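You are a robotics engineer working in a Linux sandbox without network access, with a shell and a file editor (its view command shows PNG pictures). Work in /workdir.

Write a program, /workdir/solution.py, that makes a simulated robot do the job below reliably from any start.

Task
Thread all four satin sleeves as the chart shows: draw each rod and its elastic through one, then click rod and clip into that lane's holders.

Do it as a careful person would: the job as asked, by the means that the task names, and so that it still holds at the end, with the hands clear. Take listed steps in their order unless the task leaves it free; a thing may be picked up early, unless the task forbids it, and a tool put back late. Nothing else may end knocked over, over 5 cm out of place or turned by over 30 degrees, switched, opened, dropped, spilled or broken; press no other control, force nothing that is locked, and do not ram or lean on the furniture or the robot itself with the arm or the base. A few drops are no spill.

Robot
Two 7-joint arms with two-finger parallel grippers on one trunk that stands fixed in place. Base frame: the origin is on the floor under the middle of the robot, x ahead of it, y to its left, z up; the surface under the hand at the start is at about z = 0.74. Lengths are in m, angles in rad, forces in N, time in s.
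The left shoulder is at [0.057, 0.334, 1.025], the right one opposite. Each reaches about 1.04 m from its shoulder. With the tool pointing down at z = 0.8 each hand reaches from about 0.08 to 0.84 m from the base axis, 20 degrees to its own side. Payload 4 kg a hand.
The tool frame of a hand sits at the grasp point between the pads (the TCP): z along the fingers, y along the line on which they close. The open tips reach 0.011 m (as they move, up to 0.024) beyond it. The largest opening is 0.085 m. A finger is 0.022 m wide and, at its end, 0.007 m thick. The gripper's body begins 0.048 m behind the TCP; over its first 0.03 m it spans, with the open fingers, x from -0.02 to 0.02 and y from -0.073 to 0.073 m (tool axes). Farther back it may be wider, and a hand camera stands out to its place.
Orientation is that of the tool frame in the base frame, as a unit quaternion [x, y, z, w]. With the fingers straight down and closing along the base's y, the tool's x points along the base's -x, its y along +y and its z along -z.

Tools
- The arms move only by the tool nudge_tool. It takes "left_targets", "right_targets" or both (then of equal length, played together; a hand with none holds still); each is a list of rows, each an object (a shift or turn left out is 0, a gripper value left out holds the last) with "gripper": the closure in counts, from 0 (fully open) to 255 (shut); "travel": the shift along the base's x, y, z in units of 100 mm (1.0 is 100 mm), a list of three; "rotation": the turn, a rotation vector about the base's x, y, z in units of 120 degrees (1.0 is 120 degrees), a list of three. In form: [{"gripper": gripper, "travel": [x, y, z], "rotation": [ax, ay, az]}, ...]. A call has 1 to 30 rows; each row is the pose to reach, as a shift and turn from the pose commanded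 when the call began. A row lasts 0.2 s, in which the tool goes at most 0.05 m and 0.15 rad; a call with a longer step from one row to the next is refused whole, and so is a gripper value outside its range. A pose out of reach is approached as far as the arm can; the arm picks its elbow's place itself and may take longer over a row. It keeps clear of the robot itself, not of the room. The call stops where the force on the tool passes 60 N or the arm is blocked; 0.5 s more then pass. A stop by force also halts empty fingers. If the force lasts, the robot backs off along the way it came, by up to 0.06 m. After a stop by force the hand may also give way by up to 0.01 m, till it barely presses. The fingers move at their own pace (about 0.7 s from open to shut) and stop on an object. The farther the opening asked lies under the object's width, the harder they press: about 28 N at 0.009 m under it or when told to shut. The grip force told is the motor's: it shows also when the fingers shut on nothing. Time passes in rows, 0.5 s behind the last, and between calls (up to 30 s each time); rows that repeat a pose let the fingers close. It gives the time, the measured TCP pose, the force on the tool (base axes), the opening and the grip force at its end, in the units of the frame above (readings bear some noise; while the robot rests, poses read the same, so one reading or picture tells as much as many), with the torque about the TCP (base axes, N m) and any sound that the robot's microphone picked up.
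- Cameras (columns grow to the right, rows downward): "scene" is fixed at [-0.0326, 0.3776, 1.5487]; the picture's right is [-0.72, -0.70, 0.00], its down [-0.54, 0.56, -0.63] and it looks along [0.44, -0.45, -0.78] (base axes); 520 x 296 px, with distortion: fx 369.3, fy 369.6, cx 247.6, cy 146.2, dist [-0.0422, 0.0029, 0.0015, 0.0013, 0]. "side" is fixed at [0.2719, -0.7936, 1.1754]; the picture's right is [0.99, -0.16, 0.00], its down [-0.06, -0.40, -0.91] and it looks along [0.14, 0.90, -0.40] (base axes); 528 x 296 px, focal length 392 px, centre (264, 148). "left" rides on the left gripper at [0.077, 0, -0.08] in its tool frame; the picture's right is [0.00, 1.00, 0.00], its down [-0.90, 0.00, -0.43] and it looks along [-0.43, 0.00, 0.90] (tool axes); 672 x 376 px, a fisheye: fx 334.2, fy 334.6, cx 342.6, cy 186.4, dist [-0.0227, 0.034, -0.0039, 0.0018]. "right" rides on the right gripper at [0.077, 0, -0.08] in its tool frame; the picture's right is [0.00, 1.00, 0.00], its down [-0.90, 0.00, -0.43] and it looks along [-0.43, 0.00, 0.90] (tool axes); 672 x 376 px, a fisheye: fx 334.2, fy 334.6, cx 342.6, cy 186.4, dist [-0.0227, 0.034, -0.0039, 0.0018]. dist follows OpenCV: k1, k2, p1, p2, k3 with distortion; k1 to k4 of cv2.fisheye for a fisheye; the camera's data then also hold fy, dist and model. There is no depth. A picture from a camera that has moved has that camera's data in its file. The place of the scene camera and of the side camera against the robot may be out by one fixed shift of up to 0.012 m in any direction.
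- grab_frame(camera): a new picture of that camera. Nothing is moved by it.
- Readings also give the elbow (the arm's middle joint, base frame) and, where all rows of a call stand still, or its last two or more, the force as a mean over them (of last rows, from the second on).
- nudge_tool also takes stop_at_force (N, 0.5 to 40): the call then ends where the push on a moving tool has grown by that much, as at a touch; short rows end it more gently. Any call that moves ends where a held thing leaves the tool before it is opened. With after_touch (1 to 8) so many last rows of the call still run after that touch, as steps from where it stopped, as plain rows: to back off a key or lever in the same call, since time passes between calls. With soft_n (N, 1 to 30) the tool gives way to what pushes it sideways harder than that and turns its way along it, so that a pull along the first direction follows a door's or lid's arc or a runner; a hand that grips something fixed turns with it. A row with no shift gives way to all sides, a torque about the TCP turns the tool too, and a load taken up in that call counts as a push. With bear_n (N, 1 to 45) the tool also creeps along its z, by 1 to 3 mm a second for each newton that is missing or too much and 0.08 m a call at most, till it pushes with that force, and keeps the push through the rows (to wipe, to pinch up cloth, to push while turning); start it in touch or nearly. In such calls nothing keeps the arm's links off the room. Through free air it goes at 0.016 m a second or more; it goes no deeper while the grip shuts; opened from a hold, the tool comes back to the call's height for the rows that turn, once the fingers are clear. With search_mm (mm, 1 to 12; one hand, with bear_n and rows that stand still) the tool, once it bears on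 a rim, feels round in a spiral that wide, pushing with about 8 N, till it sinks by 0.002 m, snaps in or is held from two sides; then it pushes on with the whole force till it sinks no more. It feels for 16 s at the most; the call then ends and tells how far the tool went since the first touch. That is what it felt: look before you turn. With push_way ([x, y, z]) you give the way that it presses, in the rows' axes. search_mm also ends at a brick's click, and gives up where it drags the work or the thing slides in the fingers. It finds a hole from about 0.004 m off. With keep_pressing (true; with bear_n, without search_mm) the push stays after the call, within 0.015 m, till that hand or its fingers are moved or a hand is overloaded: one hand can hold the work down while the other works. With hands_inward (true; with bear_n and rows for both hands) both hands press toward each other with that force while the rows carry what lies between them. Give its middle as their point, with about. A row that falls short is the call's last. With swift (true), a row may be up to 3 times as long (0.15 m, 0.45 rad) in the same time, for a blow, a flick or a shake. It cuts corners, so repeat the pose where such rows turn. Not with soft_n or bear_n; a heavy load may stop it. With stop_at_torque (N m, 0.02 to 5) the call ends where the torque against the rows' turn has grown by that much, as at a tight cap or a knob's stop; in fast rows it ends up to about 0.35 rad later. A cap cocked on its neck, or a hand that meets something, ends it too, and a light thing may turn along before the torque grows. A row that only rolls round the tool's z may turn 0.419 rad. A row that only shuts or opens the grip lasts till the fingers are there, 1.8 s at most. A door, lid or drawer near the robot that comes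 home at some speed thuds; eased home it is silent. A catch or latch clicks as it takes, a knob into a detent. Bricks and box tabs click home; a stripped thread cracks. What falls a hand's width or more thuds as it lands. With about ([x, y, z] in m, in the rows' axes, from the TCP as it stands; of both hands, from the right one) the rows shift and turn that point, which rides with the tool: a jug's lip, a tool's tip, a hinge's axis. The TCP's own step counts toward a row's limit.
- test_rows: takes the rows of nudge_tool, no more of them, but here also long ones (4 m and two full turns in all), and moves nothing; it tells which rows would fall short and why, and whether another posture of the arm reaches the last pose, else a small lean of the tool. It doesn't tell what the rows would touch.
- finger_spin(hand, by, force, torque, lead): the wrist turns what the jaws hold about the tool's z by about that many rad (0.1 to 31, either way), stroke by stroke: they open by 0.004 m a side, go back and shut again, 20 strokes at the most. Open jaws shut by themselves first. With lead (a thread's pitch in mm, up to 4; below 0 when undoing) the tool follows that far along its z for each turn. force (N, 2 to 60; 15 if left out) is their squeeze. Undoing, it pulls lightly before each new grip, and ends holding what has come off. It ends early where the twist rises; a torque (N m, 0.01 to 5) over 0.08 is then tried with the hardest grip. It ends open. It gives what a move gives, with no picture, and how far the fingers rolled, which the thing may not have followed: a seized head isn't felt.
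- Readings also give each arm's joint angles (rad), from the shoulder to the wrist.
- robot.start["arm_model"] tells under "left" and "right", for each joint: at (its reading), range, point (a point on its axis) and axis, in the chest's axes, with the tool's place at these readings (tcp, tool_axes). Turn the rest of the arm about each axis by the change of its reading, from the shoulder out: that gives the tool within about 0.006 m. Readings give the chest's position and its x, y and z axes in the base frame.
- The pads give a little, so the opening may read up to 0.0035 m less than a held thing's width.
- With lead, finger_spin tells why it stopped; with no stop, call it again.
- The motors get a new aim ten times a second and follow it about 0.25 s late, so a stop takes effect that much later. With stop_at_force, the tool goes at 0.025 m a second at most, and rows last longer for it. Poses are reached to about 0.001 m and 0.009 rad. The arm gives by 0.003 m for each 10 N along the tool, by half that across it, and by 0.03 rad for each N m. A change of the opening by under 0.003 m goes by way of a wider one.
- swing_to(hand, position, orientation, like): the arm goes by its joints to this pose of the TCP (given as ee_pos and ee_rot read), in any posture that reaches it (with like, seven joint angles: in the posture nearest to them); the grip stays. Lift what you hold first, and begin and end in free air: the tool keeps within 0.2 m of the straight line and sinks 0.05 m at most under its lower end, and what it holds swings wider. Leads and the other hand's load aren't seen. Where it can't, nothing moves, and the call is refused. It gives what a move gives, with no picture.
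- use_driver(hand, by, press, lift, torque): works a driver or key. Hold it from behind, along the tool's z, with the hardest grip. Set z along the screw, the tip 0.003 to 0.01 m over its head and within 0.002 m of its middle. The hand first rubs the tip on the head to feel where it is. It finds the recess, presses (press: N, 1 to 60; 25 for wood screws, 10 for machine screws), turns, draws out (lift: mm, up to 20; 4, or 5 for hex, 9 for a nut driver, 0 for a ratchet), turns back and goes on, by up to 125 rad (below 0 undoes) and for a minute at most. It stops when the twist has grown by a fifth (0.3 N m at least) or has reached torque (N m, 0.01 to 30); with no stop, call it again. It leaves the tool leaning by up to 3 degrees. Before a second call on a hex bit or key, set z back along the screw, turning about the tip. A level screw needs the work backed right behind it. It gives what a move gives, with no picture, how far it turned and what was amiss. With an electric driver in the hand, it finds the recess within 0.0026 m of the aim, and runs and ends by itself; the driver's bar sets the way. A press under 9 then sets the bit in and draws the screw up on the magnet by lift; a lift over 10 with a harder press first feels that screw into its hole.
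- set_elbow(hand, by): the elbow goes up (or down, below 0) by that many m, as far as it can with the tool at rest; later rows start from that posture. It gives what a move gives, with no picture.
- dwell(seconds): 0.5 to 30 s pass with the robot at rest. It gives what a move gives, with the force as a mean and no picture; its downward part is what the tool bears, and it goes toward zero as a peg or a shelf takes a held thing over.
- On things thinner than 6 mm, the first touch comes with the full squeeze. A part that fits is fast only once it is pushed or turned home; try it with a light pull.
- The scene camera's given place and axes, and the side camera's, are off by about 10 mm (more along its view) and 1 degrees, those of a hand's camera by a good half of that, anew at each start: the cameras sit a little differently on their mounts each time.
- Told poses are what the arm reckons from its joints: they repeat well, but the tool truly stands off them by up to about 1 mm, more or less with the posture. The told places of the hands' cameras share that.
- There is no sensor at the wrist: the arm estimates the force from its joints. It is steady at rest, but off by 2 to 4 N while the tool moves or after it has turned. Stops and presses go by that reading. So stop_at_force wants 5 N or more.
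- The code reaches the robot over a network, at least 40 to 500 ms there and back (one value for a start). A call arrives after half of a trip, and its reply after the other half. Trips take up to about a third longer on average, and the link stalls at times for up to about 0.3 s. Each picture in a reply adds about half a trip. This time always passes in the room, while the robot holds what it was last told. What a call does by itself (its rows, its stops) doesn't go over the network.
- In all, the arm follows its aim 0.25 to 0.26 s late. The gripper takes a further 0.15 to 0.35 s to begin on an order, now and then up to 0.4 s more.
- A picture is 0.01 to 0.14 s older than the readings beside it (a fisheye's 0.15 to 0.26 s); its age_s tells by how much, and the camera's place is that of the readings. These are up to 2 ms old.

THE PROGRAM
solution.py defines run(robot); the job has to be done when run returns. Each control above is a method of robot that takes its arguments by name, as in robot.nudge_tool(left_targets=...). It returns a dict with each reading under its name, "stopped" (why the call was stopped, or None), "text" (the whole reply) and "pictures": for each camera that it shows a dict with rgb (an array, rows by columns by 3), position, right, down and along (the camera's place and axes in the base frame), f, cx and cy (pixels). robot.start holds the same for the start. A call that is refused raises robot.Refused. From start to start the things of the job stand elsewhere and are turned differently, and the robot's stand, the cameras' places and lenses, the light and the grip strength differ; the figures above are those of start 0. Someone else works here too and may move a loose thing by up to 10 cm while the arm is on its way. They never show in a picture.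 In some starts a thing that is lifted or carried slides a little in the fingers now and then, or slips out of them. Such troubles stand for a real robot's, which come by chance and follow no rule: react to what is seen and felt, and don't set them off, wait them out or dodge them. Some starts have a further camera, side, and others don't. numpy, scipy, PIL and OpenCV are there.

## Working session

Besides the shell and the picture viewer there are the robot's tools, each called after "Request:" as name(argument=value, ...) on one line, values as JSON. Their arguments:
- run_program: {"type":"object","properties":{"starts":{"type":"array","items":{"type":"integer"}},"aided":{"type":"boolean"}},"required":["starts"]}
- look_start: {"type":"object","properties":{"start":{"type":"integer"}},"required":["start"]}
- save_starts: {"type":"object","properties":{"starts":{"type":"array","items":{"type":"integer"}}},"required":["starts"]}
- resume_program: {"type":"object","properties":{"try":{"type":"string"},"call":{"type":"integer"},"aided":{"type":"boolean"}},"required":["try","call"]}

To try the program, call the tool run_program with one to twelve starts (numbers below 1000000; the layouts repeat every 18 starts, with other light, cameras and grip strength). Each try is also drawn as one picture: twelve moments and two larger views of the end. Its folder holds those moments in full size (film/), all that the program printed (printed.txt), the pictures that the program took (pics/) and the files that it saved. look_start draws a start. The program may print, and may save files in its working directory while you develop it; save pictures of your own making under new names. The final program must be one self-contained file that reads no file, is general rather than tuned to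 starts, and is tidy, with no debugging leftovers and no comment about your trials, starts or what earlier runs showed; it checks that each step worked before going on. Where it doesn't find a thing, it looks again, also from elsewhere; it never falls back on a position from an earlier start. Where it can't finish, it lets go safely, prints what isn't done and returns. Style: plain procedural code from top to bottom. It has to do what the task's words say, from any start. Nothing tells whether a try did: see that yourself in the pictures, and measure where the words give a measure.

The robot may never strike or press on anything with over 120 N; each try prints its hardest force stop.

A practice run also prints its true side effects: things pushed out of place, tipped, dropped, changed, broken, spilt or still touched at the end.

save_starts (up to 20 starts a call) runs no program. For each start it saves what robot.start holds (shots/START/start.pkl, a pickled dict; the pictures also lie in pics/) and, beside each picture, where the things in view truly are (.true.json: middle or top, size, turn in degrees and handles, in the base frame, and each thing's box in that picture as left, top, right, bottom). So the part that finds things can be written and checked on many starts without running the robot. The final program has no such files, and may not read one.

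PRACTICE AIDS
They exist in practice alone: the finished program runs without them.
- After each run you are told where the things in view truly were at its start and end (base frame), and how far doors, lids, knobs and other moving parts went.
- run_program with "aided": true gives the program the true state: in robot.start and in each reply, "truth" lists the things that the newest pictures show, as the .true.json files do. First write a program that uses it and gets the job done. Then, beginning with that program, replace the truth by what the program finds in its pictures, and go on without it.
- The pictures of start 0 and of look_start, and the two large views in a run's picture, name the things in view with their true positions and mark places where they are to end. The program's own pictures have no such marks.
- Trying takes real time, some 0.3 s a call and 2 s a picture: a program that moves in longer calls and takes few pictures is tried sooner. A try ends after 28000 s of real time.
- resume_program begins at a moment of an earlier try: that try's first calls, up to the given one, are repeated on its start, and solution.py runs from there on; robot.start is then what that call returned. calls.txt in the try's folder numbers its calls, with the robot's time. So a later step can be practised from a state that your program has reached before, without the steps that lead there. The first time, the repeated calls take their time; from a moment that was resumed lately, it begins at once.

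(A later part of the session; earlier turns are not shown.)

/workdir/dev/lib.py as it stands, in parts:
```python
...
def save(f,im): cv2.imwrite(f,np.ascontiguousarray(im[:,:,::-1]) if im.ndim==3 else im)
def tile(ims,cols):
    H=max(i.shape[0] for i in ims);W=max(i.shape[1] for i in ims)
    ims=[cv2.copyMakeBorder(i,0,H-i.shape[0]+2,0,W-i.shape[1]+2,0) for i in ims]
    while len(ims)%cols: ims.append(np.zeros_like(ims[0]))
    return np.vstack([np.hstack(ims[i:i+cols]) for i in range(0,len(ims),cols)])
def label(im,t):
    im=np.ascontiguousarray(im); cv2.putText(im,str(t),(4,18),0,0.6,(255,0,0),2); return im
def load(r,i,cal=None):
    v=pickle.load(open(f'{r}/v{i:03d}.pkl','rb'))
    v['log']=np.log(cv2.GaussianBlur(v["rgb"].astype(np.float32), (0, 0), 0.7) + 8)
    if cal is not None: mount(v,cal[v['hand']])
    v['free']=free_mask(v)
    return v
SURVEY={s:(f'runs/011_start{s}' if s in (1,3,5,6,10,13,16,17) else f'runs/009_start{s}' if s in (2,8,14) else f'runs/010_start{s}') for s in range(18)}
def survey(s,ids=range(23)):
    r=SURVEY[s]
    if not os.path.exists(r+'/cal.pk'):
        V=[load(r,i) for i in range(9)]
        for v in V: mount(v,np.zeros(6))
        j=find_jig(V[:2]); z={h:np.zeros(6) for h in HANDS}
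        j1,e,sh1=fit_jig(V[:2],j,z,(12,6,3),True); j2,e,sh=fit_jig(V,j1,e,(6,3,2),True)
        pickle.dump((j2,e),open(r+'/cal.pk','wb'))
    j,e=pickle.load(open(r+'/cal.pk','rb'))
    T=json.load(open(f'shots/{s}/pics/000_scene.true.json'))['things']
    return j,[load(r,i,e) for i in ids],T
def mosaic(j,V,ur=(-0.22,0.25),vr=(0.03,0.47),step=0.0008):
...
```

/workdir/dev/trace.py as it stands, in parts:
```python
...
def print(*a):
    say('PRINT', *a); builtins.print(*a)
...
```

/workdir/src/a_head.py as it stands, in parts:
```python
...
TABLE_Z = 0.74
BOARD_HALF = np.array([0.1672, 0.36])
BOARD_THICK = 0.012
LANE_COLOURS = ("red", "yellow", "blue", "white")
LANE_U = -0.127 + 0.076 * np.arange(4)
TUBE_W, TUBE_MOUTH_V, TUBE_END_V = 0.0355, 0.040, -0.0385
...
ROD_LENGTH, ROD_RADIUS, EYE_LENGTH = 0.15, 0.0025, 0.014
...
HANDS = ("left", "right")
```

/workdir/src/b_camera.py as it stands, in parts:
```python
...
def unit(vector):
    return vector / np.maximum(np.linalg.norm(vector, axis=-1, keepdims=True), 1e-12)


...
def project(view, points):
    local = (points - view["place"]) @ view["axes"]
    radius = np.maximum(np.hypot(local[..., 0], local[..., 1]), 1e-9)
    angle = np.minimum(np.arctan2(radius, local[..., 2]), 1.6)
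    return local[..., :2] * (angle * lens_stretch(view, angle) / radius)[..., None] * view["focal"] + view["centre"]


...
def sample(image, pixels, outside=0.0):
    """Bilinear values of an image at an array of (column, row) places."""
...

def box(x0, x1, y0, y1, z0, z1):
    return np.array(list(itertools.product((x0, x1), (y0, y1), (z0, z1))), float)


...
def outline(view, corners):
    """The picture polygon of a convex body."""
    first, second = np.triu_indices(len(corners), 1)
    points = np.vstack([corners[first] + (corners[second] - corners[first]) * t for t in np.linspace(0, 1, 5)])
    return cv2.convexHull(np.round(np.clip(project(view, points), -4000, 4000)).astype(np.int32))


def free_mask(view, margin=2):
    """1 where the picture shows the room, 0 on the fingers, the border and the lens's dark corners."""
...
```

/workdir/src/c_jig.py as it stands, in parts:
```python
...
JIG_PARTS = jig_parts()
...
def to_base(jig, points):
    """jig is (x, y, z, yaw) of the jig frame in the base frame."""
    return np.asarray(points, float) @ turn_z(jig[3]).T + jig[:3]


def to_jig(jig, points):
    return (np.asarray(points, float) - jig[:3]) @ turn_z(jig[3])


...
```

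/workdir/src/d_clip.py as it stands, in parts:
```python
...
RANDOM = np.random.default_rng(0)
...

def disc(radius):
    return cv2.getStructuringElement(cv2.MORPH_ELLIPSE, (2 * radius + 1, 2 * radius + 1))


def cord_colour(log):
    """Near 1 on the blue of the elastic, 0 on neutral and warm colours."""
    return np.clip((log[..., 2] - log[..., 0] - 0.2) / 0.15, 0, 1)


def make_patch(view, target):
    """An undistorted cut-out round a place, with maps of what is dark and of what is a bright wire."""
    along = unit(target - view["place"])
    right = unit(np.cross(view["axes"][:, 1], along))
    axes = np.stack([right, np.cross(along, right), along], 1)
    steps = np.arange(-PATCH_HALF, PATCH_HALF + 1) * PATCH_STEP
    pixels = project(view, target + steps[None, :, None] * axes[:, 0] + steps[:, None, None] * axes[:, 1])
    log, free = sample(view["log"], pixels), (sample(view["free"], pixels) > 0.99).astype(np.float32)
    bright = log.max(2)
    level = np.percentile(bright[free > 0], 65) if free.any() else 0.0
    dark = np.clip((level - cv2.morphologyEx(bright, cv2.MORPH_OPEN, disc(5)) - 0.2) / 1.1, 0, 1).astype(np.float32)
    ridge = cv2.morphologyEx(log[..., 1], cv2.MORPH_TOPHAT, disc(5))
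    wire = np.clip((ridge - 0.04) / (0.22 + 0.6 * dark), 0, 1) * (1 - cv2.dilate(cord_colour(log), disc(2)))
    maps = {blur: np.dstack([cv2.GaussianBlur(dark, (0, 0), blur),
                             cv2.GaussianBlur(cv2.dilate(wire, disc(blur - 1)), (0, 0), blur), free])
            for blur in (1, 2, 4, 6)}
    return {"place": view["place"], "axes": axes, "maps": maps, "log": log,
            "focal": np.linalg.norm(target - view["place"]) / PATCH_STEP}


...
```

```bash
cd /workdir; python - <<'E'
s=open('src/d_clip.py').read()
a=s.index("def cord_colour"); b=s.index("def make_patch")
s=s[:a]+s[b:]
a=s.index("def disc"); b=s.index("def make_patch")
s=s[:a]+s[b:]
s=s.replace("(1 - cv2.dilate(cord_colour(log), disc(2)))","(1 - cv2.dilate(cord, disc(2)))")
s=s.replace("    bright = log.max(2)\n","    bright, cord = log.max(2), cord_colour(sample(view[\"blue\"], pixels))\n")
open('src/d_clip.py','w').write(s)
s=open('src/b_camera.py').read()
s=s.replace("def box(x0",'''def disc(radius):
    return cv2.getStructuringElement(cv2.MORPH_ELLIPSE, (2 * radius + 1, 2 * radius + 1))


def cord_colour(blueness):
    """Near 1 on the blue of the elastic, 0 on neutral and warm colours."""
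    return np.clip((blueness - 0.11) / 0.12, 0, 1)


def box(x0''')
open('src/b_camera.py','w').write(s)
s=open('src/c_jig.py').read()
s+='''

def camera_tint(view, jig):
    """How much too blue the camera shows things, judged by the bare board."""
    us, vs = np.meshgrid(np.linspace(-0.15, 0.15, 30), np.linspace(-0.34, 0.34, 60))
    pixels = project(view, to_base(jig, np.stack([us, vs, 0 * us], -1)))
    logs = sample(view["log"], pixels)[sample(view["free"], pixels) > 0.99]
    return float(np.median(logs[:, 2] - logs[:, 0]) - BOARD_BLUENESS)
'''
open('src/c_jig.py','w').write(s)
s=open('src/a_head.py').read()
s=s.replace("BOARD_THICK = 0.012\n","BOARD_THICK = 0.012\nBOARD_BLUENESS = -0.45       # log of blue over red\n")
open('src/a_head.py','w').write(s)
s=open('dev/lib.py').read()
s=s.replace("    v['free']=free_mask(v)\n","    v['free']=free_mask(v)\n    v['blue']=v['log'][...,2]-v['log'][...,0]-v.get('tint',0)\n")
s=s.replace("    return j,[load(r,i,e) for i in ids],T","""    tint=camera_tint(load(r,6,e),j); V=[load(r,i,e) for i in ids]
    for v in V: v['blue']-=tint
    return j,V,T""")
open('dev/lib.py','w').write(s)
E
cat > src/e_rod.py <<'E'


# ---------------------------------------------------------------- plan views and the rods
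# A rod is known by its two ends, the tail (with the eye and the elastic) and the nose.

PLAN_STEP, PLAN_HALF, PLAN_Z = 0.001, 400, TABLE_Z + BOARD_THICK + 0.004


def make_plan(view):
    """The view laid flat on the board's plane, with maps of thin metal, elastic and dark bodies."""
    if "plan" not in view:
        along = view["axes"][:, 2]
        middle = view["place"] + along * (PLAN_Z - view["place"][2]) / min(along[2], -0.5)
        steps = np.arange(-PLAN_HALF, PLAN_HALF + 1) * PLAN_STEP
        points = np.stack(np.meshgrid(middle[0] + steps, middle[1] + steps, [PLAN_Z]), -1)[:, :, 0]
        pixels = project(view, points)
        sharp = np.linalg.norm(np.gradient(pixels, axis=0), axis=2) + np.linalg.norm(np.gradient(pixels, axis=1), axis=2)
        free = (sample(view["free"], pixels) > 0.99) & (sharp > 0.9)
        log, blue = sample(view["log"], pixels), sample(view["blue"], pixels)
        bright = log.mean(2)
        usual_bright = cv2.medianBlur(np.clip(bright * 70 - 140, 0, 255).astype(np.uint8), 19) / 70 + 2
        usual_blue = cv2.medianBlur(np.clip(blue * 100 + 128, 0, 255).astype(np.uint8), 19) / 100 - 1.28
        warm = np.clip(-usual_blue / 0.15 - 0.7, 0, 1)
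        metal = warm * (blue - usual_blue - 0.05) / 0.3 + (1 - warm) * (np.abs(bright - usual_bright) - 0.02) / 0.16
        cord = cord_colour(blue) * (usual_blue < 0.3)
        metal = np.clip(metal, 0, 1) * (1 - cv2.dilate(cord, disc(1)))
        level = np.percentile(log.max(2)[free], 60)
        dark = cv2.morphologyEx(log.max(2), cv2.MORPH_OPEN, disc(2)) < level - 0.6
        dark = cv2.morphologyEx((dark & (np.abs(blue) < 0.3)).astype(np.uint8), cv2.MORPH_OPEN, disc(4))
        view["plan"] = SimpleNamespace(
            place=view["place"], middle=middle, points=points, dark=dark * free, cord=cord * free,
            ground=np.dstack([usual_bright, usual_blue, free]).astype(np.float32),
            maps=np.dstack([cv2.GaussianBlur(metal, (0, 0), 1), cv2.GaussianBlur(cv2.dilate(cord, disc(1)), (0, 0), 1.5),
                            free]).astype(np.float32))
    return view["plan"]


def plan_pixels(plan, points):
    scale = (plan.place[2] - PLAN_Z) / (plan.place[2] - points[..., 2:])
    return (plan.place[:2] + (points[..., :2] - plan.place[:2]) * scale - plan.middle[:2]) / PLAN_STEP + PLAN_HALF


def rod_scores(plans, tails, ways):
    """For many rods, given by tail and direction, how well the shaft and how well the ends match."""
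    across = unit(np.cross(ways, [0, 0, 1]))[:, None]
    sums = np.zeros((6, len(tails)))

    def read(image, plan, reaches, aside=0.0):
        return sample(image, plan_pixels(plan, tails[:, None] + ways[:, None] * reaches[:, None] + aside * across))

    shaft = np.linspace(0.012, ROD_LENGTH - 0.004, 16)
    for plan in plans:
        on, left, right = (read(plan.maps, plan, shaft, aside) for aside in (0, -0.007, 0.007))
        grounds = read(plan.ground, plan, shaft, -0.008) - read(plan.ground, plan, shaft, 0.008)
        edge = np.clip(np.abs(grounds[..., :2]).sum(2) / 0.3 - 0.3, 0, 1)
        seen = on[..., 2] * left[..., 2] * right[..., 2]
        sums[0] += (seen * (on[..., 0] - 0.4 * (left[..., 0] + right[..., 0]) - 0.6 * edge - 0.3 * on[..., 1])).sum(1)
        sums[1] += seen.sum(1)
        tail = read(plan.maps, plan, np.array([-0.004, -0.001, 0.007, 0.011]))
        seen = tail[..., 2].min(1)
        sums[2] += seen * (tail[..., 1] @ [0.4, 0.6, -0.3, -0.3] + tail[..., 0] @ [0, 0, 0.15, 0.15])
        sums[3] += seen
        nose = read(plan.maps, plan, ROD_LENGTH + np.array([-0.006, -0.002, 0.002, 0.006, 0.014, 0.022]))
        seen = nose[..., 2].min(1)
        sums[4] += seen * (nose[..., 0] @ [0.5, 0.5, -0.3, -0.3, -0.2, -0.2])
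        sums[5] += seen
    return sums[0] / (sums[1] + 4), 0.6 * sums[2] / (sums[3] + 0.3) + 0.4 * sums[4] / (sums[5] + 0.3)


def rod_match(plans, tails, ways):
    shaft, ends = rod_scores(plans, tails, ways)
    return shaft + 0.4 * ends - 0.5 * np.abs(ways[:, 2])


def refine_rod(plans, tails, ways):
    """The best rod near these guesses."""
    for keep, spread in ((6, 0.004), (6, 0.003), (3, 0.002), (3, 0.002), (2, 0.001), (2, 0.001), (2, 0.0005)):
        best = np.argsort(-rod_match(plans, tails, ways))[:keep]
        noise = RANDOM.normal(size=(2, keep, 120, 3)) * RANDOM.uniform(0.1, 1, (keep, 120, 1)) * spread
        noise[:, :, 0] = 0
        middles = (tails + ways * ROD_LENGTH / 2)[best, None] + noise[0]
        ways = unit(ways[best, None] + noise[1] * 10).reshape(-1, 3)
        tails = middles.reshape(-1, 3) - ways * ROD_LENGTH / 2
    best = rod_match(plans, tails, ways).argmax()
    shaft, ends = rod_scores(plans, tails[best, None], ways[best, None])
    return SimpleNamespace(tail=tails[best], way=ways[best], nose=tails[best] + ways[best] * ROD_LENGTH,
                           shaft=shaft[0], ends=ends[0])


def gap_to_rod(points, rod):
    """The level distance of points from a rod."""
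    reach = np.clip((points - rod.tail) @ rod.way, 0, ROD_LENGTH)
    return np.linalg.norm((points - rod.tail - reach[..., None] * rod.way)[..., :2], axis=-1)


def find_rods(views):
    """All rods in the views, best match first. Each starts where an elastic does."""
    plans, guesses = [make_plan(view) for view in views], []
    angles = np.radians(np.arange(0, 360, 2.0))
    fan = np.stack([np.cos(angles), np.sin(angles), 0 * angles], 1)
    for plan in plans:
        near_metal = cv2.dilate(plan.maps[..., 0], disc(9)) > 0.5
        starts = plan.points[::2, ::2][((plan.cord > 0.5) & near_metal)[::2, ::2]]
        starts = starts[RANDOM.permutation(len(starts))[:1200]]
        tails, ways = np.repeat(starts, len(fan), 0), np.tile(fan, (len(starts), 1))
        quick = sample(plan.maps[..., 0].copy(), plan_pixels(plan, tails[:, None] + ways[:, None] * np.linspace(0.02, 0.14, 7)[:, None]))
        best = np.argsort(-quick.mean(1))[:8000]
        tails, ways = tails[best], ways[best]
        scores = rod_match([plan], tails, ways)
        while len(scores) and scores.max() > 0.35:
            best = scores.argmax()
            guesses.append((scores[best], plan, tails[best], ways[best]))
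            offsets = tails + ways * ROD_LENGTH / 2 - tails[best] - ways[best] * ROD_LENGTH / 2
            scores[(np.linalg.norm(offsets, axis=1) < 0.03) & (ways @ ways[best] > 0.97)] = 0
    rods = []
    for _, plan, tail, way in sorted(guesses, key=lambda guess: -guess[0])[:24]:
        heights = TABLE_Z + np.arange(0.0025, 0.04, 0.003)
        tails = plan.place + (tail - plan.place) * ((plan.place[2] - heights) / (plan.place[2] - PLAN_Z))[:, None]
        rods.append(refine_rod(plans, tails, np.tile(way, (len(tails), 1))))
    found = []
    for rod in sorted(rods, key=lambda rod: -rod.shaft - rod.ends):
        middle = (rod.tail + rod.nose) / 2
        if rod.shaft > 0.25 and rod.ends > 0.25 and not any(
                gap_to_rod(middle, other) < 0.006 and abs(rod.way @ other.way) > 0.97 for other in found):
            found.append(rod)
    return found
E
cat > dev/t_rod.py <<'E'
import sys; sys.path.insert(0,'/workdir/dev')
from lib import *
for s in map(int,sys.argv[2:]):
    j,V,T=survey(s,eval(sys.argv[1])); t0=time.time(); R=find_rods(V); dt=time.time()-t0
    TR=[t for t in T if t['name']=='jig rod']; out=[]; used=set()
    for r in R:
        c=(r.tail+r.nose)/2; k=int(np.argmin([np.linalg.norm(c-t['centre']) for t in TR])); t=TR[k]
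        a=np.radians(t['yaw']); d=np.array([np.cos(a),np.sin(a),0]); e=c-t['centre']
        if np.linalg.norm(e)<0.015 and r.way@d>0.9: used.add(k); out.append('(%.0f %.1f %.0f|%.1f %.0f|%.2f %.2f)'%(e@d*1e3,np.cross(d,e)[2]*1e3,e[2]*1e3,np.degrees(np.cross(d,r.way)[2]),np.degrees(r.way[2]),r.shaft,r.ends))
        else: out.append('FALSE%s>%s %.2f %.2f'%((to_jig(j,r.tail)*1e3).round().astype(int),(to_jig(j,r.nose)*1e3).round().astype(int),r.shaft,r.ends))
    print(s,'%.1fs'%dt,'MISSED %d'%(4-len(used)) if len(used)<4 else '',*out)
E
python dev/t_rod.py "[4,8,9,10,13,14]" 0 1 2 3 4 5 6 7 8 > /tmp/a.txt & python dev/t_rod.py "[4,8,9,10,13,14]" 9 10 11 12 13 14 15 16 17; wait; cat /tmp/a.txt
```

```text
9 3.4s  (1 -1.2 1|0.1 0|0.70 0.73) (-1 -1.3 -0|-0.0 0|0.71 0.71) (-1 -1.5 0|0.2 0|0.60 0.67) (-0 -0.7 1|0.1 0|0.52 0.71)
10 3.1s MISSED 1 (-1 -1.4 1|0.5 1|0.62 0.83) (-3 -0.8 1|0.3 -0|0.69 0.73) (-2 -1.0 1|0.2 -0|0.68 0.66) FALSE[ 71 261   4]>[154 137   4] 0.51 0.57
11 2.9s  (-2 -0.0 1|-0.4 0|0.70 0.76) (-2 0.1 0|-0.3 0|0.68 0.69) (-1 0.7 0|-0.2 0|0.62 0.66) (-2 0.5 1|-0.2 0|0.47 0.64)
12 3.2s  (-2 -2.4 1|0.0 0|0.70 0.76) (-3 -2.0 0|-0.0 -0|0.62 0.65) (-2 -1.7 1|-0.0 -0|0.54 0.69) (8 1.7 0|0.8 -1|0.55 0.34)
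13 3.3s  (-4 0.5 1|-0.2 0|0.73 0.70) (-2 0.8 0|0.1 -0|0.71 0.72) (-2 -0.1 1|0.0 -0|0.63 0.69) (-4 0.4 1|-0.3 0|0.51 0.69)
14 2.7s  (-2 -2.0 -2|2.0 1|0.64 0.80) (0 -1.7 -2|0.4 1|0.59 0.82) (-2 -0.1 1|-0.0 -0|0.68 0.73) (-3 -0.8 2|-0.4 0|0.55 0.62)
15 2.4s MISSED 1 (-3 1.0 2|0.2 -0|0.74 0.76) (-5 -0.1 -0|0.5 0|0.57 0.66) (-2 -0.6 2|-0.6 0|0.52 0.67) FALSE[ 24 162  15]>[26 12 21] 0.43 0.74
16 3.0s  (-2 -0.4 0|-0.0 0|0.73 0.79) (-3 -0.8 -0|0.0 0|0.73 0.74) (-2 -0.3 -0|0.9 -0|0.63 0.68) (-2 -0.3 1|0.0 0|0.58 0.68)
17 3.2s  (-1 -1.1 1|0.6 -0|0.71 0.73) (-2 -1.1 1|0.1 0|0.71 0.71) (-3 -1.6 1|0.7 0|0.61 0.69) (-4 -0.6 2|0.2 0|0.47 0.65)
0 3.4s  (-1 -0.1 -0|0.3 0|0.71 0.77) (-4 -0.8 1|-0.0 0|0.67 0.71) (-2 -1.0 1|-0.1 0|0.60 0.68) (-3 -0.7 2|-0.2 0|0.48 0.64)
1 3.0s  (-2 -0.9 1|-0.5 -0|0.72 0.74) (-3 -1.1 1|-0.4 0|0.72 0.69) (-2 -1.3 2|-0.5 -0|0.62 0.67) (-2 -0.9 2|-0.5 -0|0.51 0.64)
2 3.2s MISSED 1 FALSE[25 51  8]>[ 25 201  13] 0.71 0.72 (-5 -0.9 0|-0.2 0|0.71 0.67) (-3 -0.6 -0|-0.2 -0|0.57 0.68) (-3 -0.7 2|-0.5 0|0.51 0.62)
3 2.9s  (-3 -0.1 2|-0.0 0|0.71 0.77) (-3 0.0 2|-0.2 -0|0.73 0.73) (-2 -0.4 2|-0.1 -0|0.60 0.68) (-4 0.3 2|-0.2 0|0.50 0.71)
4 2.6s  (-3 -0.1 1|-0.4 0|0.68 0.74) (-2 0.1 0|-0.7 0|0.69 0.70) (-2 -0.1 1|-0.5 -0|0.57 0.68) (-4 0.7 2|-0.4 1|0.51 0.69) FALSE[ 15 296  15]>[ 26 146  15] 0.27 0.32
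5 3.2s  (-1 0.0 1|-0.0 0|0.71 0.77) (-1 0.7 0|-0.3 0|0.71 0.75) (-4 0.8 1|-0.0 0|0.57 0.67) (-1 1.2 -0|-0.3 -0|0.57 0.61)
6 3.0s  (-2 -1.3 1|0.5 -0|0.72 0.79) (-2 -1.1 1|-0.2 0|0.72 0.73) (-1 -1.9 2|0.0 -0|0.62 0.64) (-1 -1.1 2|-0.1 -0|0.55 0.66)
7 2.7s  (-2 0.5 1|0.1 0|0.70 0.75) (-2 0.4 0|0.1 -0|0.67 0.68) (-2 0.7 0|0.4 -0|0.58 0.64) (-2 0.6 1|-0.0 0|0.53 0.64)
8 2.6s  (-2 0.3 1|0.0 0|0.69 0.75) (-2 0.2 1|-0.2 0|0.68 0.69) (-4 0.5 1|0.0 0|0.59 0.66) (-3 0.2 0|-0.5 -0|0.48 0.68)
```

```bash
cd /workdir; cat > /tmp/m.py <<'E'
import sys; sys.path.insert(0,'dev')
from lib import *
ims=[]
for s,i in ((15,9),(10,10),(12,9)):
    j,V,T=survey(s,[i]); p=make_plan(V[0]); c=plan_pixels(p,to_base(j,[0.03,0.22,0])).astype(int)
    sl=np.s_[c[1]-140:c[1]+170,c[0]-210:c[0]+200]
    ims+=[label(sample(V[0]['rgb'],project(V[0],p.points))[sl],s),(np.dstack([p.maps[...,0],p.maps[...,1],p.dark])*255).astype(np.uint8)[sl]]
    print([(to_jig(j,t['centre']).round(3),t['yaw']) for t in T if t['name']=='jig rod'])
save('v/m.png',cv2.resize(tile(ims[::2]+ims[1::2],3),None,fx=1.3,fy=1.3))
E
python /tmp/m.py
```

```text
[(array([-0.127,  0.135,  0.014]), -90.0), (array([-0.018,  0.235,  0.003]), 112.0), (array([0.025, 0.136, 0.014]), -90.0), (array([0.101, 0.136, 0.014]), -90.0)]
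[(array([-0.115,  0.232,  0.002]), -177.0), (array([-0.05 ,  0.134,  0.014]), -90.0), (array([0.026, 0.134, 0.014]), -90.0), (array([0.132, 0.172, 0.002]), -56.0)]
[(array([-0.061,  0.267,  0.003]), 92.0), (array([-0.05 ,  0.135,  0.014]), -90.0), (array([0.026, 0.135, 0.014]), -90.0), (array([0.102, 0.135, 0.014]), -90.0)]
```

View /workdir/v/m.png

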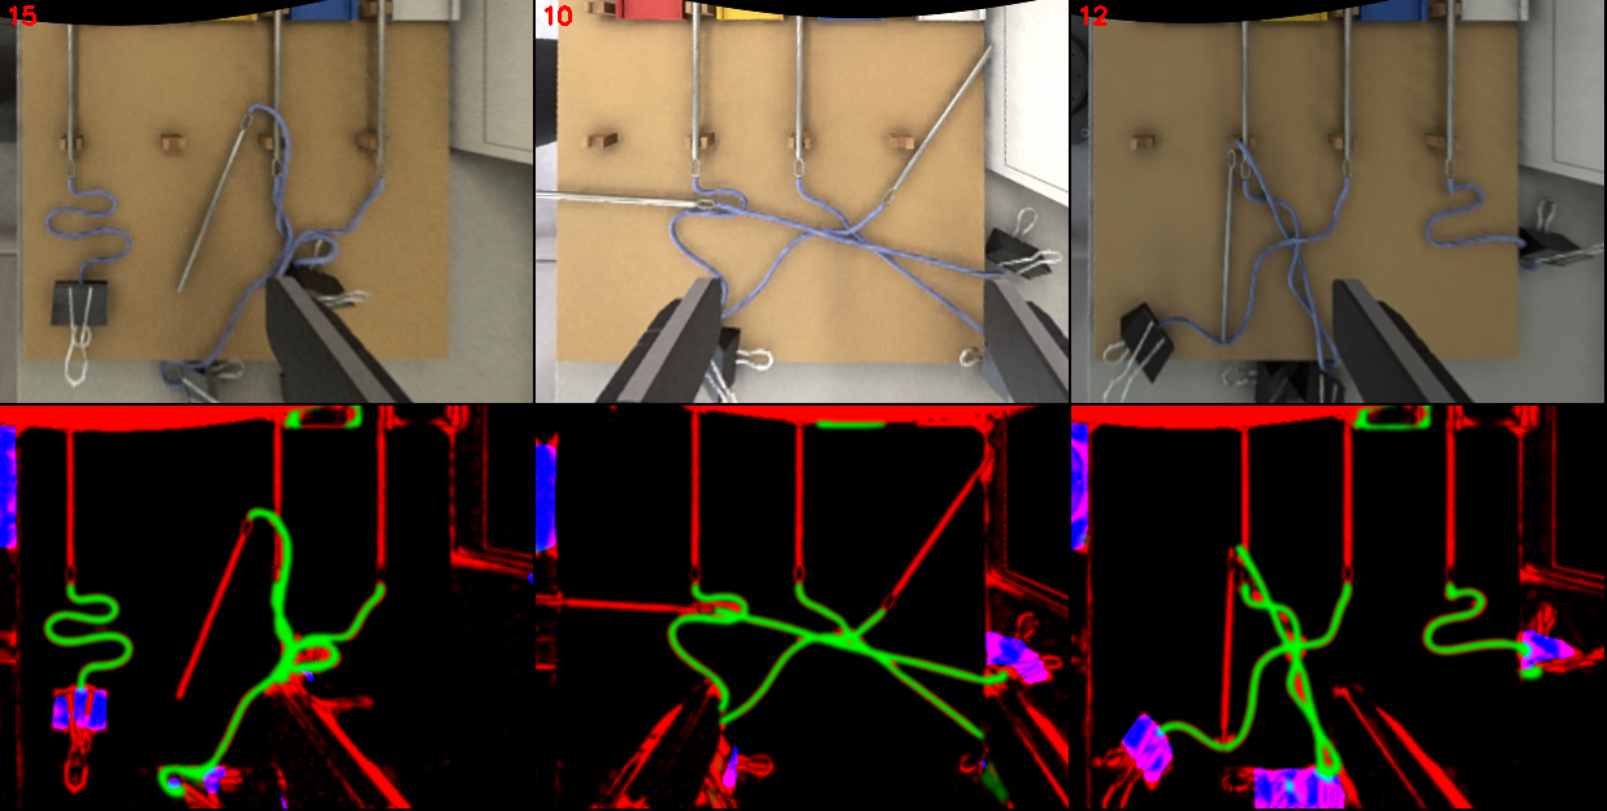

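```bash
cd /workdir; python - <<'E'
s=open('src/e_rod.py').read()
s=s.replace("""        tail = read(plan.maps, plan, np.array([-0.004, -0.001, 0.007, 0.011]))
        seen = tail[..., 2].min(1)
        sums[2] += seen * (tail[..., 1] @ [0.4, 0.6, -0.3, -0.3] + tail[..., 0] @ [0, 0, 0.15, 0.15])
""","""        tail = read(plan.maps, plan, np.array([-0.02, -0.012, -0.003, 0, 0.007, 0.012, 0.018]))
        ring = sum(read(plan.maps, plan, np.array([0.007]), aside)[:, 0, 0] for aside in (-0.003, 0.003))
        seen = tail[..., 2].min(1)
        sums[2] += seen * (tail[..., 1] @ [0, 0, 0.3, 0.5, -0.2, -0.2, -0.1] + 0.4 * ring
                           + tail[..., 0] @ [-0.3, -0.3, 0, 0, -0.6, 0.2, 0.3])
""")
s=s.replace("""    for keep, spread in ((6, 0.004), (6, 0.003), (3, 0.002), (3, 0.002), (2, 0.001), (2, 0.001), (2, 0.0005)):
        best = np.argsort(-rod_match(plans, tails, ways))[:keep]
""","""    for stage, (keep, spread) in enumerate(((6, 0.004), (4, 0.003), (2, 0.002), (8, 0.002), (4, 0.002), (2, 0.001), (2, 0.0005))):
        if stage == 3:
            best = rod_match(plans, tails, ways).argmax()
            slid = tails[best] + np.arange(-0.06, 0.06, 0.002)[:, None] * ways[best]
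            tails, ways = np.vstack([slid, slid + ways[best] * ROD_LENGTH]), np.repeat([ways[best], -ways[best]], len(slid), 0)
        best = np.argsort(-rod_match(plans, tails, ways))[:keep]
""")
s=s.replace("""        cord = cord_colour(blue) * (usual_blue < 0.3)
""","""        cord = sample(view["cord"], pixels)
""")
s=s.replace("""        if rod.shaft > 0.25 and rod.ends > 0.25 and not any(
                gap_to_rod(middle, other) < 0.006 and abs(rod.way @ other.way) > 0.97 for other in found):""","""        shaft = np.linspace(rod.tail, rod.nose, 10)
        if rod.shaft > 0.3 and rod.ends > 0.25 and all(np.mean(gap_to_rod(shaft, other) < 0.004) < 0.35 for other in found):""")
s=s.replace("        middle = (rod.tail + rod.nose) / 2\n","")
open('src/e_rod.py','w').write(s)
s=open('src/d_clip.py').read()
s=s.replace('cord_colour(sample(view["blue"], pixels))','sample(view["cord"], pixels)')
open('src/d_clip.py','w').write(s)
s=open('src/b_camera.py').read()
a=s.index("def cord_colour"); b=s.index("def box(x0"); s=s[:a]+s[b:]
open('src/b_camera.py','w').write(s)
s=open('src/c_jig.py').read()
s+='''

def mark_colours(view, jig, tint):
    """Add to the view how blue it is everywhere, and where that blue is an elastic's."""
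    view["blue"] = view["log"][..., 2] - view["log"][..., 0] - tint
    painted = np.zeros(view["blue"].shape, np.uint8)
    for name, corners, _ in JIG_PARTS:
        if name == "blue":
            cv2.fillConvexPoly(painted, outline(view, to_base(jig, corners)), 1)
    view["cord"] = np.clip((view["blue"] - 0.11) / 0.12, 0, 1) * (cv2.dilate(painted, disc(3)) == 0)
    return view
'''
open('src/c_jig.py','w').write(s)
s=open('dev/lib.py').read()
s=s.replace("    v['blue']=v['log'][...,2]-v['log'][...,0]-v.get('tint',0)\n","    if v.get('jig') is not None: mark_colours(v,v['jig'],v.get('tint',-0.08))\n")
s=s.replace("for v in V: v['blue']-=tint","for v in V: mark_colours(v,j,tint)")
open('dev/lib.py','w').write(s)
E
python dev/t_rod.py "[4,8,9,10,13,14]" 0 1 2 3 4 5 6 7 8 > /tmp/a.txt & python dev/t_rod.py "[4,8,9,10,13,14]" 9 10 11 12 13 14 15 16 17; wait; cat /tmp/a.txt
```

```text
9 3.5s  (-0 -1.3 0|0.0 0|0.71 0.79) (1 -1.2 1|0.2 0|0.69 0.64) (-1 -1.0 -0|-0.1 0|0.60 0.69) (0 -0.7 1|0.1 0|0.52 0.75)
10 3.7s  (-2 -1.0 1|0.2 -0|0.69 0.71) (-3 -0.8 1|0.4 0|0.69 0.68) (-1 -1.6 1|0.9 1|0.62 0.70) (-4 -1.7 3|0.4 0|0.47 0.57)
11 3.3s  (-1 0.3 1|-0.2 0|0.68 0.80) (-1 0.7 0|-0.1 0|0.62 0.78) (-1 0.1 2|-0.3 0|0.70 0.69) (-1 0.5 1|-0.0 0|0.47 0.72)
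12 3.7s  (-2 -1.9 -0|-0.1 0|0.62 0.77) (-1 -2.4 2|-0.1 1|0.70 0.66) (-5 -1.6 2|-0.5 0|0.54 0.60) (1 1.6 0|0.5 -3|0.52 0.47)
13 3.2s  (-3 0.3 1|-0.1 -0|0.73 0.78) (-1 -0.1 2|0.0 0|0.63 0.75) (-2 0.7 1|0.2 0|0.70 0.66) (-3 0.4 1|-0.1 0|0.51 0.70)
14 3.6s  (-3 -1.3 -1|0.4 2|0.57 0.85) (-2 -1.7 -2|1.6 2|0.66 0.71) (-2 -0.1 1|0.0 0|0.67 0.66) (-2 -0.7 1|-0.4 0|0.55 0.68)
15 2.9s MISSED 1 (-2 1.2 1|-0.0 0|0.74 0.77) (-1 -0.9 1|-0.1 0|0.57 0.69) (-1 -0.6 2|-0.3 0|0.52 0.69) FALSE[ 22 162  15]>[27 12 20] 0.44 0.60
16 3.4s  (-1 -0.6 1|0.3 -0|0.72 0.86) (-1 -0.8 0|0.4 0|0.73 0.75) (-2 0.3 -1|0.6 -0|0.63 0.82) (-2 -0.8 1|0.3 0|0.58 0.71)
17 3.2s  (-0 -1.1 1|0.3 -0|0.72 0.79) (-1 -1.1 1|0.6 0|0.70 0.69) (-2 -1.4 1|0.4 0|0.63 0.73) (-1 -0.6 2|0.2 0|0.47 0.67)
0 3.7s  (-3 -0.8 1|-0.0 -0|0.67 0.81) (-0 0.1 0|0.2 0|0.71 0.76) (-2 -0.8 1|0.0 -0|0.60 0.80) (-3 -0.7 2|-0.2 0|0.48 0.69)
1 3.4s  (-2 -1.1 1|-0.4 -0|0.72 0.77) (-1 -0.7 2|-0.0 0|0.71 0.71) (-2 -1.3 2|-0.5 -0|0.62 0.75) (-2 -1.2 2|-0.1 0|0.51 0.67)
2 3.8s  (-1 -1.0 1|-0.4 -0|0.72 0.69) (-2 -0.5 0|0.1 -0|0.68 0.65) (-3 -0.6 -0|-0.1 0|0.57 0.73) (-2 -0.7 2|-0.3 0|0.51 0.65)
3 3.4s  (-3 -0.0 1|-0.1 -0|0.73 0.84) (-2 -0.2 2|-0.1 1|0.71 0.71) (-2 -0.3 2|-0.1 -0|0.60 0.77) (-3 0.2 2|-0.1 0|0.50 0.78)
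4 2.6s  (-2 0.2 1|-0.8 -0|0.69 0.77) (-2 -0.0 1|-0.6 -0|0.57 0.76) (0 0.0 1|-0.6 0|0.69 0.62) (-1 0.5 1|-0.6 0|0.51 0.72)
5 3.6s  (-1 0.6 0|-0.3 0|0.71 0.83) (-1 0.1 2|-0.1 0|0.71 0.69) (-1 0.6 0|-0.3 -0|0.56 0.74) (-2 1.4 0|-0.5 0|0.56 0.67)
6 3.5s  (-1 -1.3 1|-0.1 -0|0.72 0.82) (-1 -1.1 2|0.2 0|0.71 0.70) (-1 -1.8 2|0.0 -0|0.62 0.73) (-1 -1.0 2|-0.0 0|0.55 0.69)
7 2.9s  (-2 0.5 1|0.1 0|0.67 0.81) (-2 0.5 1|0.1 -0|0.69 0.70) (-0 0.7 0|0.2 0|0.60 0.70) (-2 0.6 1|0.3 1|0.53 0.73)
8 2.9s  (-2 0.3 1|0.0 0|0.68 0.75) (-2 0.3 1|-0.1 0|0.69 0.65) (-3 0.5 1|0.0 -0|0.59 0.74) (-3 0.2 0|-0.4 -0|0.48 0.72)
```

```bash
cd /workdir; sed -i 's/- 0.6 \* edge - 0.3 \* on\[..., 1\]/- 0.6 * edge + 0.15 * on[..., 1]/' src/e_rod.py; python dev/t_rod.py "[4,8,9,10,13,14]" 15 10 12 5 & python dev/t_rod.py "[0,6,9]" 15 10 12 5 14 4; wait
```

```text
15 1.3s MISSED 2 (-3 1.1 1|-0.1 0|0.68 0.65) (-2 -0.3 3|-0.0 0|0.55 0.66)
10 1.7s MISSED 1 (-3 -0.8 0|0.4 -0|0.66 0.59) (-2 -1.1 1|0.2 0|0.49 0.67) (-2 -1.6 1|0.2 -0|0.59 0.56) FALSE[ 68 260   6]>[156 139   1] 0.48 0.47
12 1.4s MISSED 1 (-2 1.4 -4|2.2 -2|0.48 0.77) FALSE[-64 339   4]>[-59 189   4] 0.45 0.60 (-3 -1.8 2|-0.5 1|0.42 0.63) (1 -0.7 -2|-0.1 0|0.47 0.45)
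5 1.3s  (-1 1.1 -1|-0.3 -0|0.49 0.70) (1 1.9 -5|0.4 -1|0.71 0.34) (-3 4.8 -8|0.1 -0|0.48 0.36) (-1 0.8 1|0.1 -0|0.30 0.33)
14 1.2s MISSED 1 (-3 -1.3 -0|0.4 1|0.56 0.58) (-2 -0.4 2|0.2 -0|0.45 0.60) (-3 1.3 -0|2.3 -3|0.30 0.51)
4 1.3s  (-2 0.6 2|-0.2 0|0.64 0.69) (-1 1.1 2|-0.4 -1|0.53 0.64) (-2 0.8 1|-0.1 0|0.46 0.65) (-1 1.7 -1|-0.0 -0|0.31 0.74)
15 3.3s MISSED 1 (-3 1.1 1|-0.0 0|0.74 0.78) (-1 -0.8 1|-0.1 0|0.57 0.68) (-1 -0.6 2|-0.3 -0|0.52 0.69) FALSE[ 23 162  15]>[27 12 20] 0.46 0.59
10 3.9s MISSED 1 (-2 -1.0 1|0.2 -1|0.68 0.71) (-2 -0.8 1|0.4 -0|0.69 0.67) (-1 -1.6 1|0.9 1|0.62 0.69) FALSE[ 70 261   4]>[154 137   4] 0.55 0.48
12 3.7s  (-2 -1.8 -0|0.0 0|0.62 0.77) (-1 -2.3 2|0.0 1|0.70 0.66) (-5 -1.7 1|-0.4 -0|0.58 0.60) (1 1.6 0|0.6 -3|0.53 0.46)
5 3.4s  (-1 0.6 0|-0.3 0|0.71 0.83) (-1 0.1 2|-0.1 0|0.71 0.69) (-1 0.4 1|-0.4 0|0.56 0.74) (-2 1.5 0|-0.5 -0|0.59 0.67)
```

```bash
cd /workdir; sed -i 's/- 0.6 \* edge + 0.15 \* on\[..., 1\]/- 0.6 * edge - 0.2 * on[..., 1]/' src/e_rod.py; ls runs/012_start0 runs/012_start0/film | head -60 | tr '\n' ' '; cat > /tmp/m.py <<'E'
import sys; sys.path.insert(0,'dev')
from lib import *
S=pickle.load(open('shots/0/start.pkl','rb'))
ims=[]
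for cam in ('side','scene'):
    P=S['pictures'][cam]; A=np.array([P['right'],P['down'],P['along']]).T
    im=cv2.resize(P['rgb'],None,fx=3,fy=3,interpolation=cv2.INTER_CUBIC)
    for h in HANDS:
        R=Rotation.from_quat(S[h+'_ee_rot']).as_matrix()
        for B,col in ((box(-0.02,0.02,-0.073,0.073,-0.078,-0.048),(255,0,0)),(box(0.06,0.095,-0.03,0.03,-0.11,-0.075),(0,255,0))):
            L=(B@R.T+S[h+'_ee_pos']-P['position'])@A; px=(L[:,:2]/L[:,2:]*P['f']+[P['cx'],P['cy']]+0.5)*3
            for p in px: cv2.circle(im,tuple(p.astype(int)),2,col,-1)
    ims.append(im[:520,400:1400] if cam=='side' else im[:700,100:1100])
save('v/m.png',tile(ims,1)); print([j['range'] for j in S['arm_model']['left']['joints']] if 'joints' in S['arm_model']['left'] else S['arm_model']['left'].keys())
for s in range(18):
    T=json.load(open(f'shots/{s}/pics/000_scene.true.json'))['things']; print(s,[t['centre'][:2] for t in T if t['name']=='threading jig'],end=' ')
E
python /tmp/m.py
```

```text
runs/012_start0: calls.txt film film.png log.txt pics printed.txt solution.py v000.pkl v001.pkl v002.pkl v003.pkl v004.pkl v005.pkl v006.pkl v007.pkl v008.pkl v009.pkl v010.pkl v011.pkl v012.pkl v013.pkl v014.pkl v015.pkl v016.pkl v017.pkl v018.pkl v019.pkl v020.pkl v021.pkl v022.pkl v023.pkl v024.pkl v025.pkl v026.pkl v027.pkl v028.pkl v029.pkl v030.pkl v031.pkl v032.pkl v033.pkl v034.pkl v035.pkl v036.pkl v037.pkl v038.pkl v039.pkl v040.pkl  runs/012_start0/film: 00_0s.png 01_24s.png 02_47s.png 03_63s.png 04_77s.png 05_99s.png 06_113s.png 07_138s.png 08_158s.png dict_keys(['at', 'range', 'point', 'axis', 'slides', 'tcp', 'tool_axes'])
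0 [[0.419, -0.146]] 1 [[0.518, -0.073]] 2 [[0.374, -0.238]] 3 [[0.43, -0.13]] 4 [[0.419, -0.192]] 5 [[0.419, -0.226]] 6 [[0.474, -0.136]] 7 [[0.373, -0.161]] 8 [[0.53, -0.18]] 9 [[0.379, -0.13]] 10 [[0.429, -0.18]] 11 [[0.479, -0.13]] 12 [[0.525, -0.177]] 13 [[0.378, -0.089]] 14 [[0.43, -0.13]] 15 [[0.426, -0.163]] 16 [[0.421, -0.17]] 17 [[0.374, -0.059]] 
```

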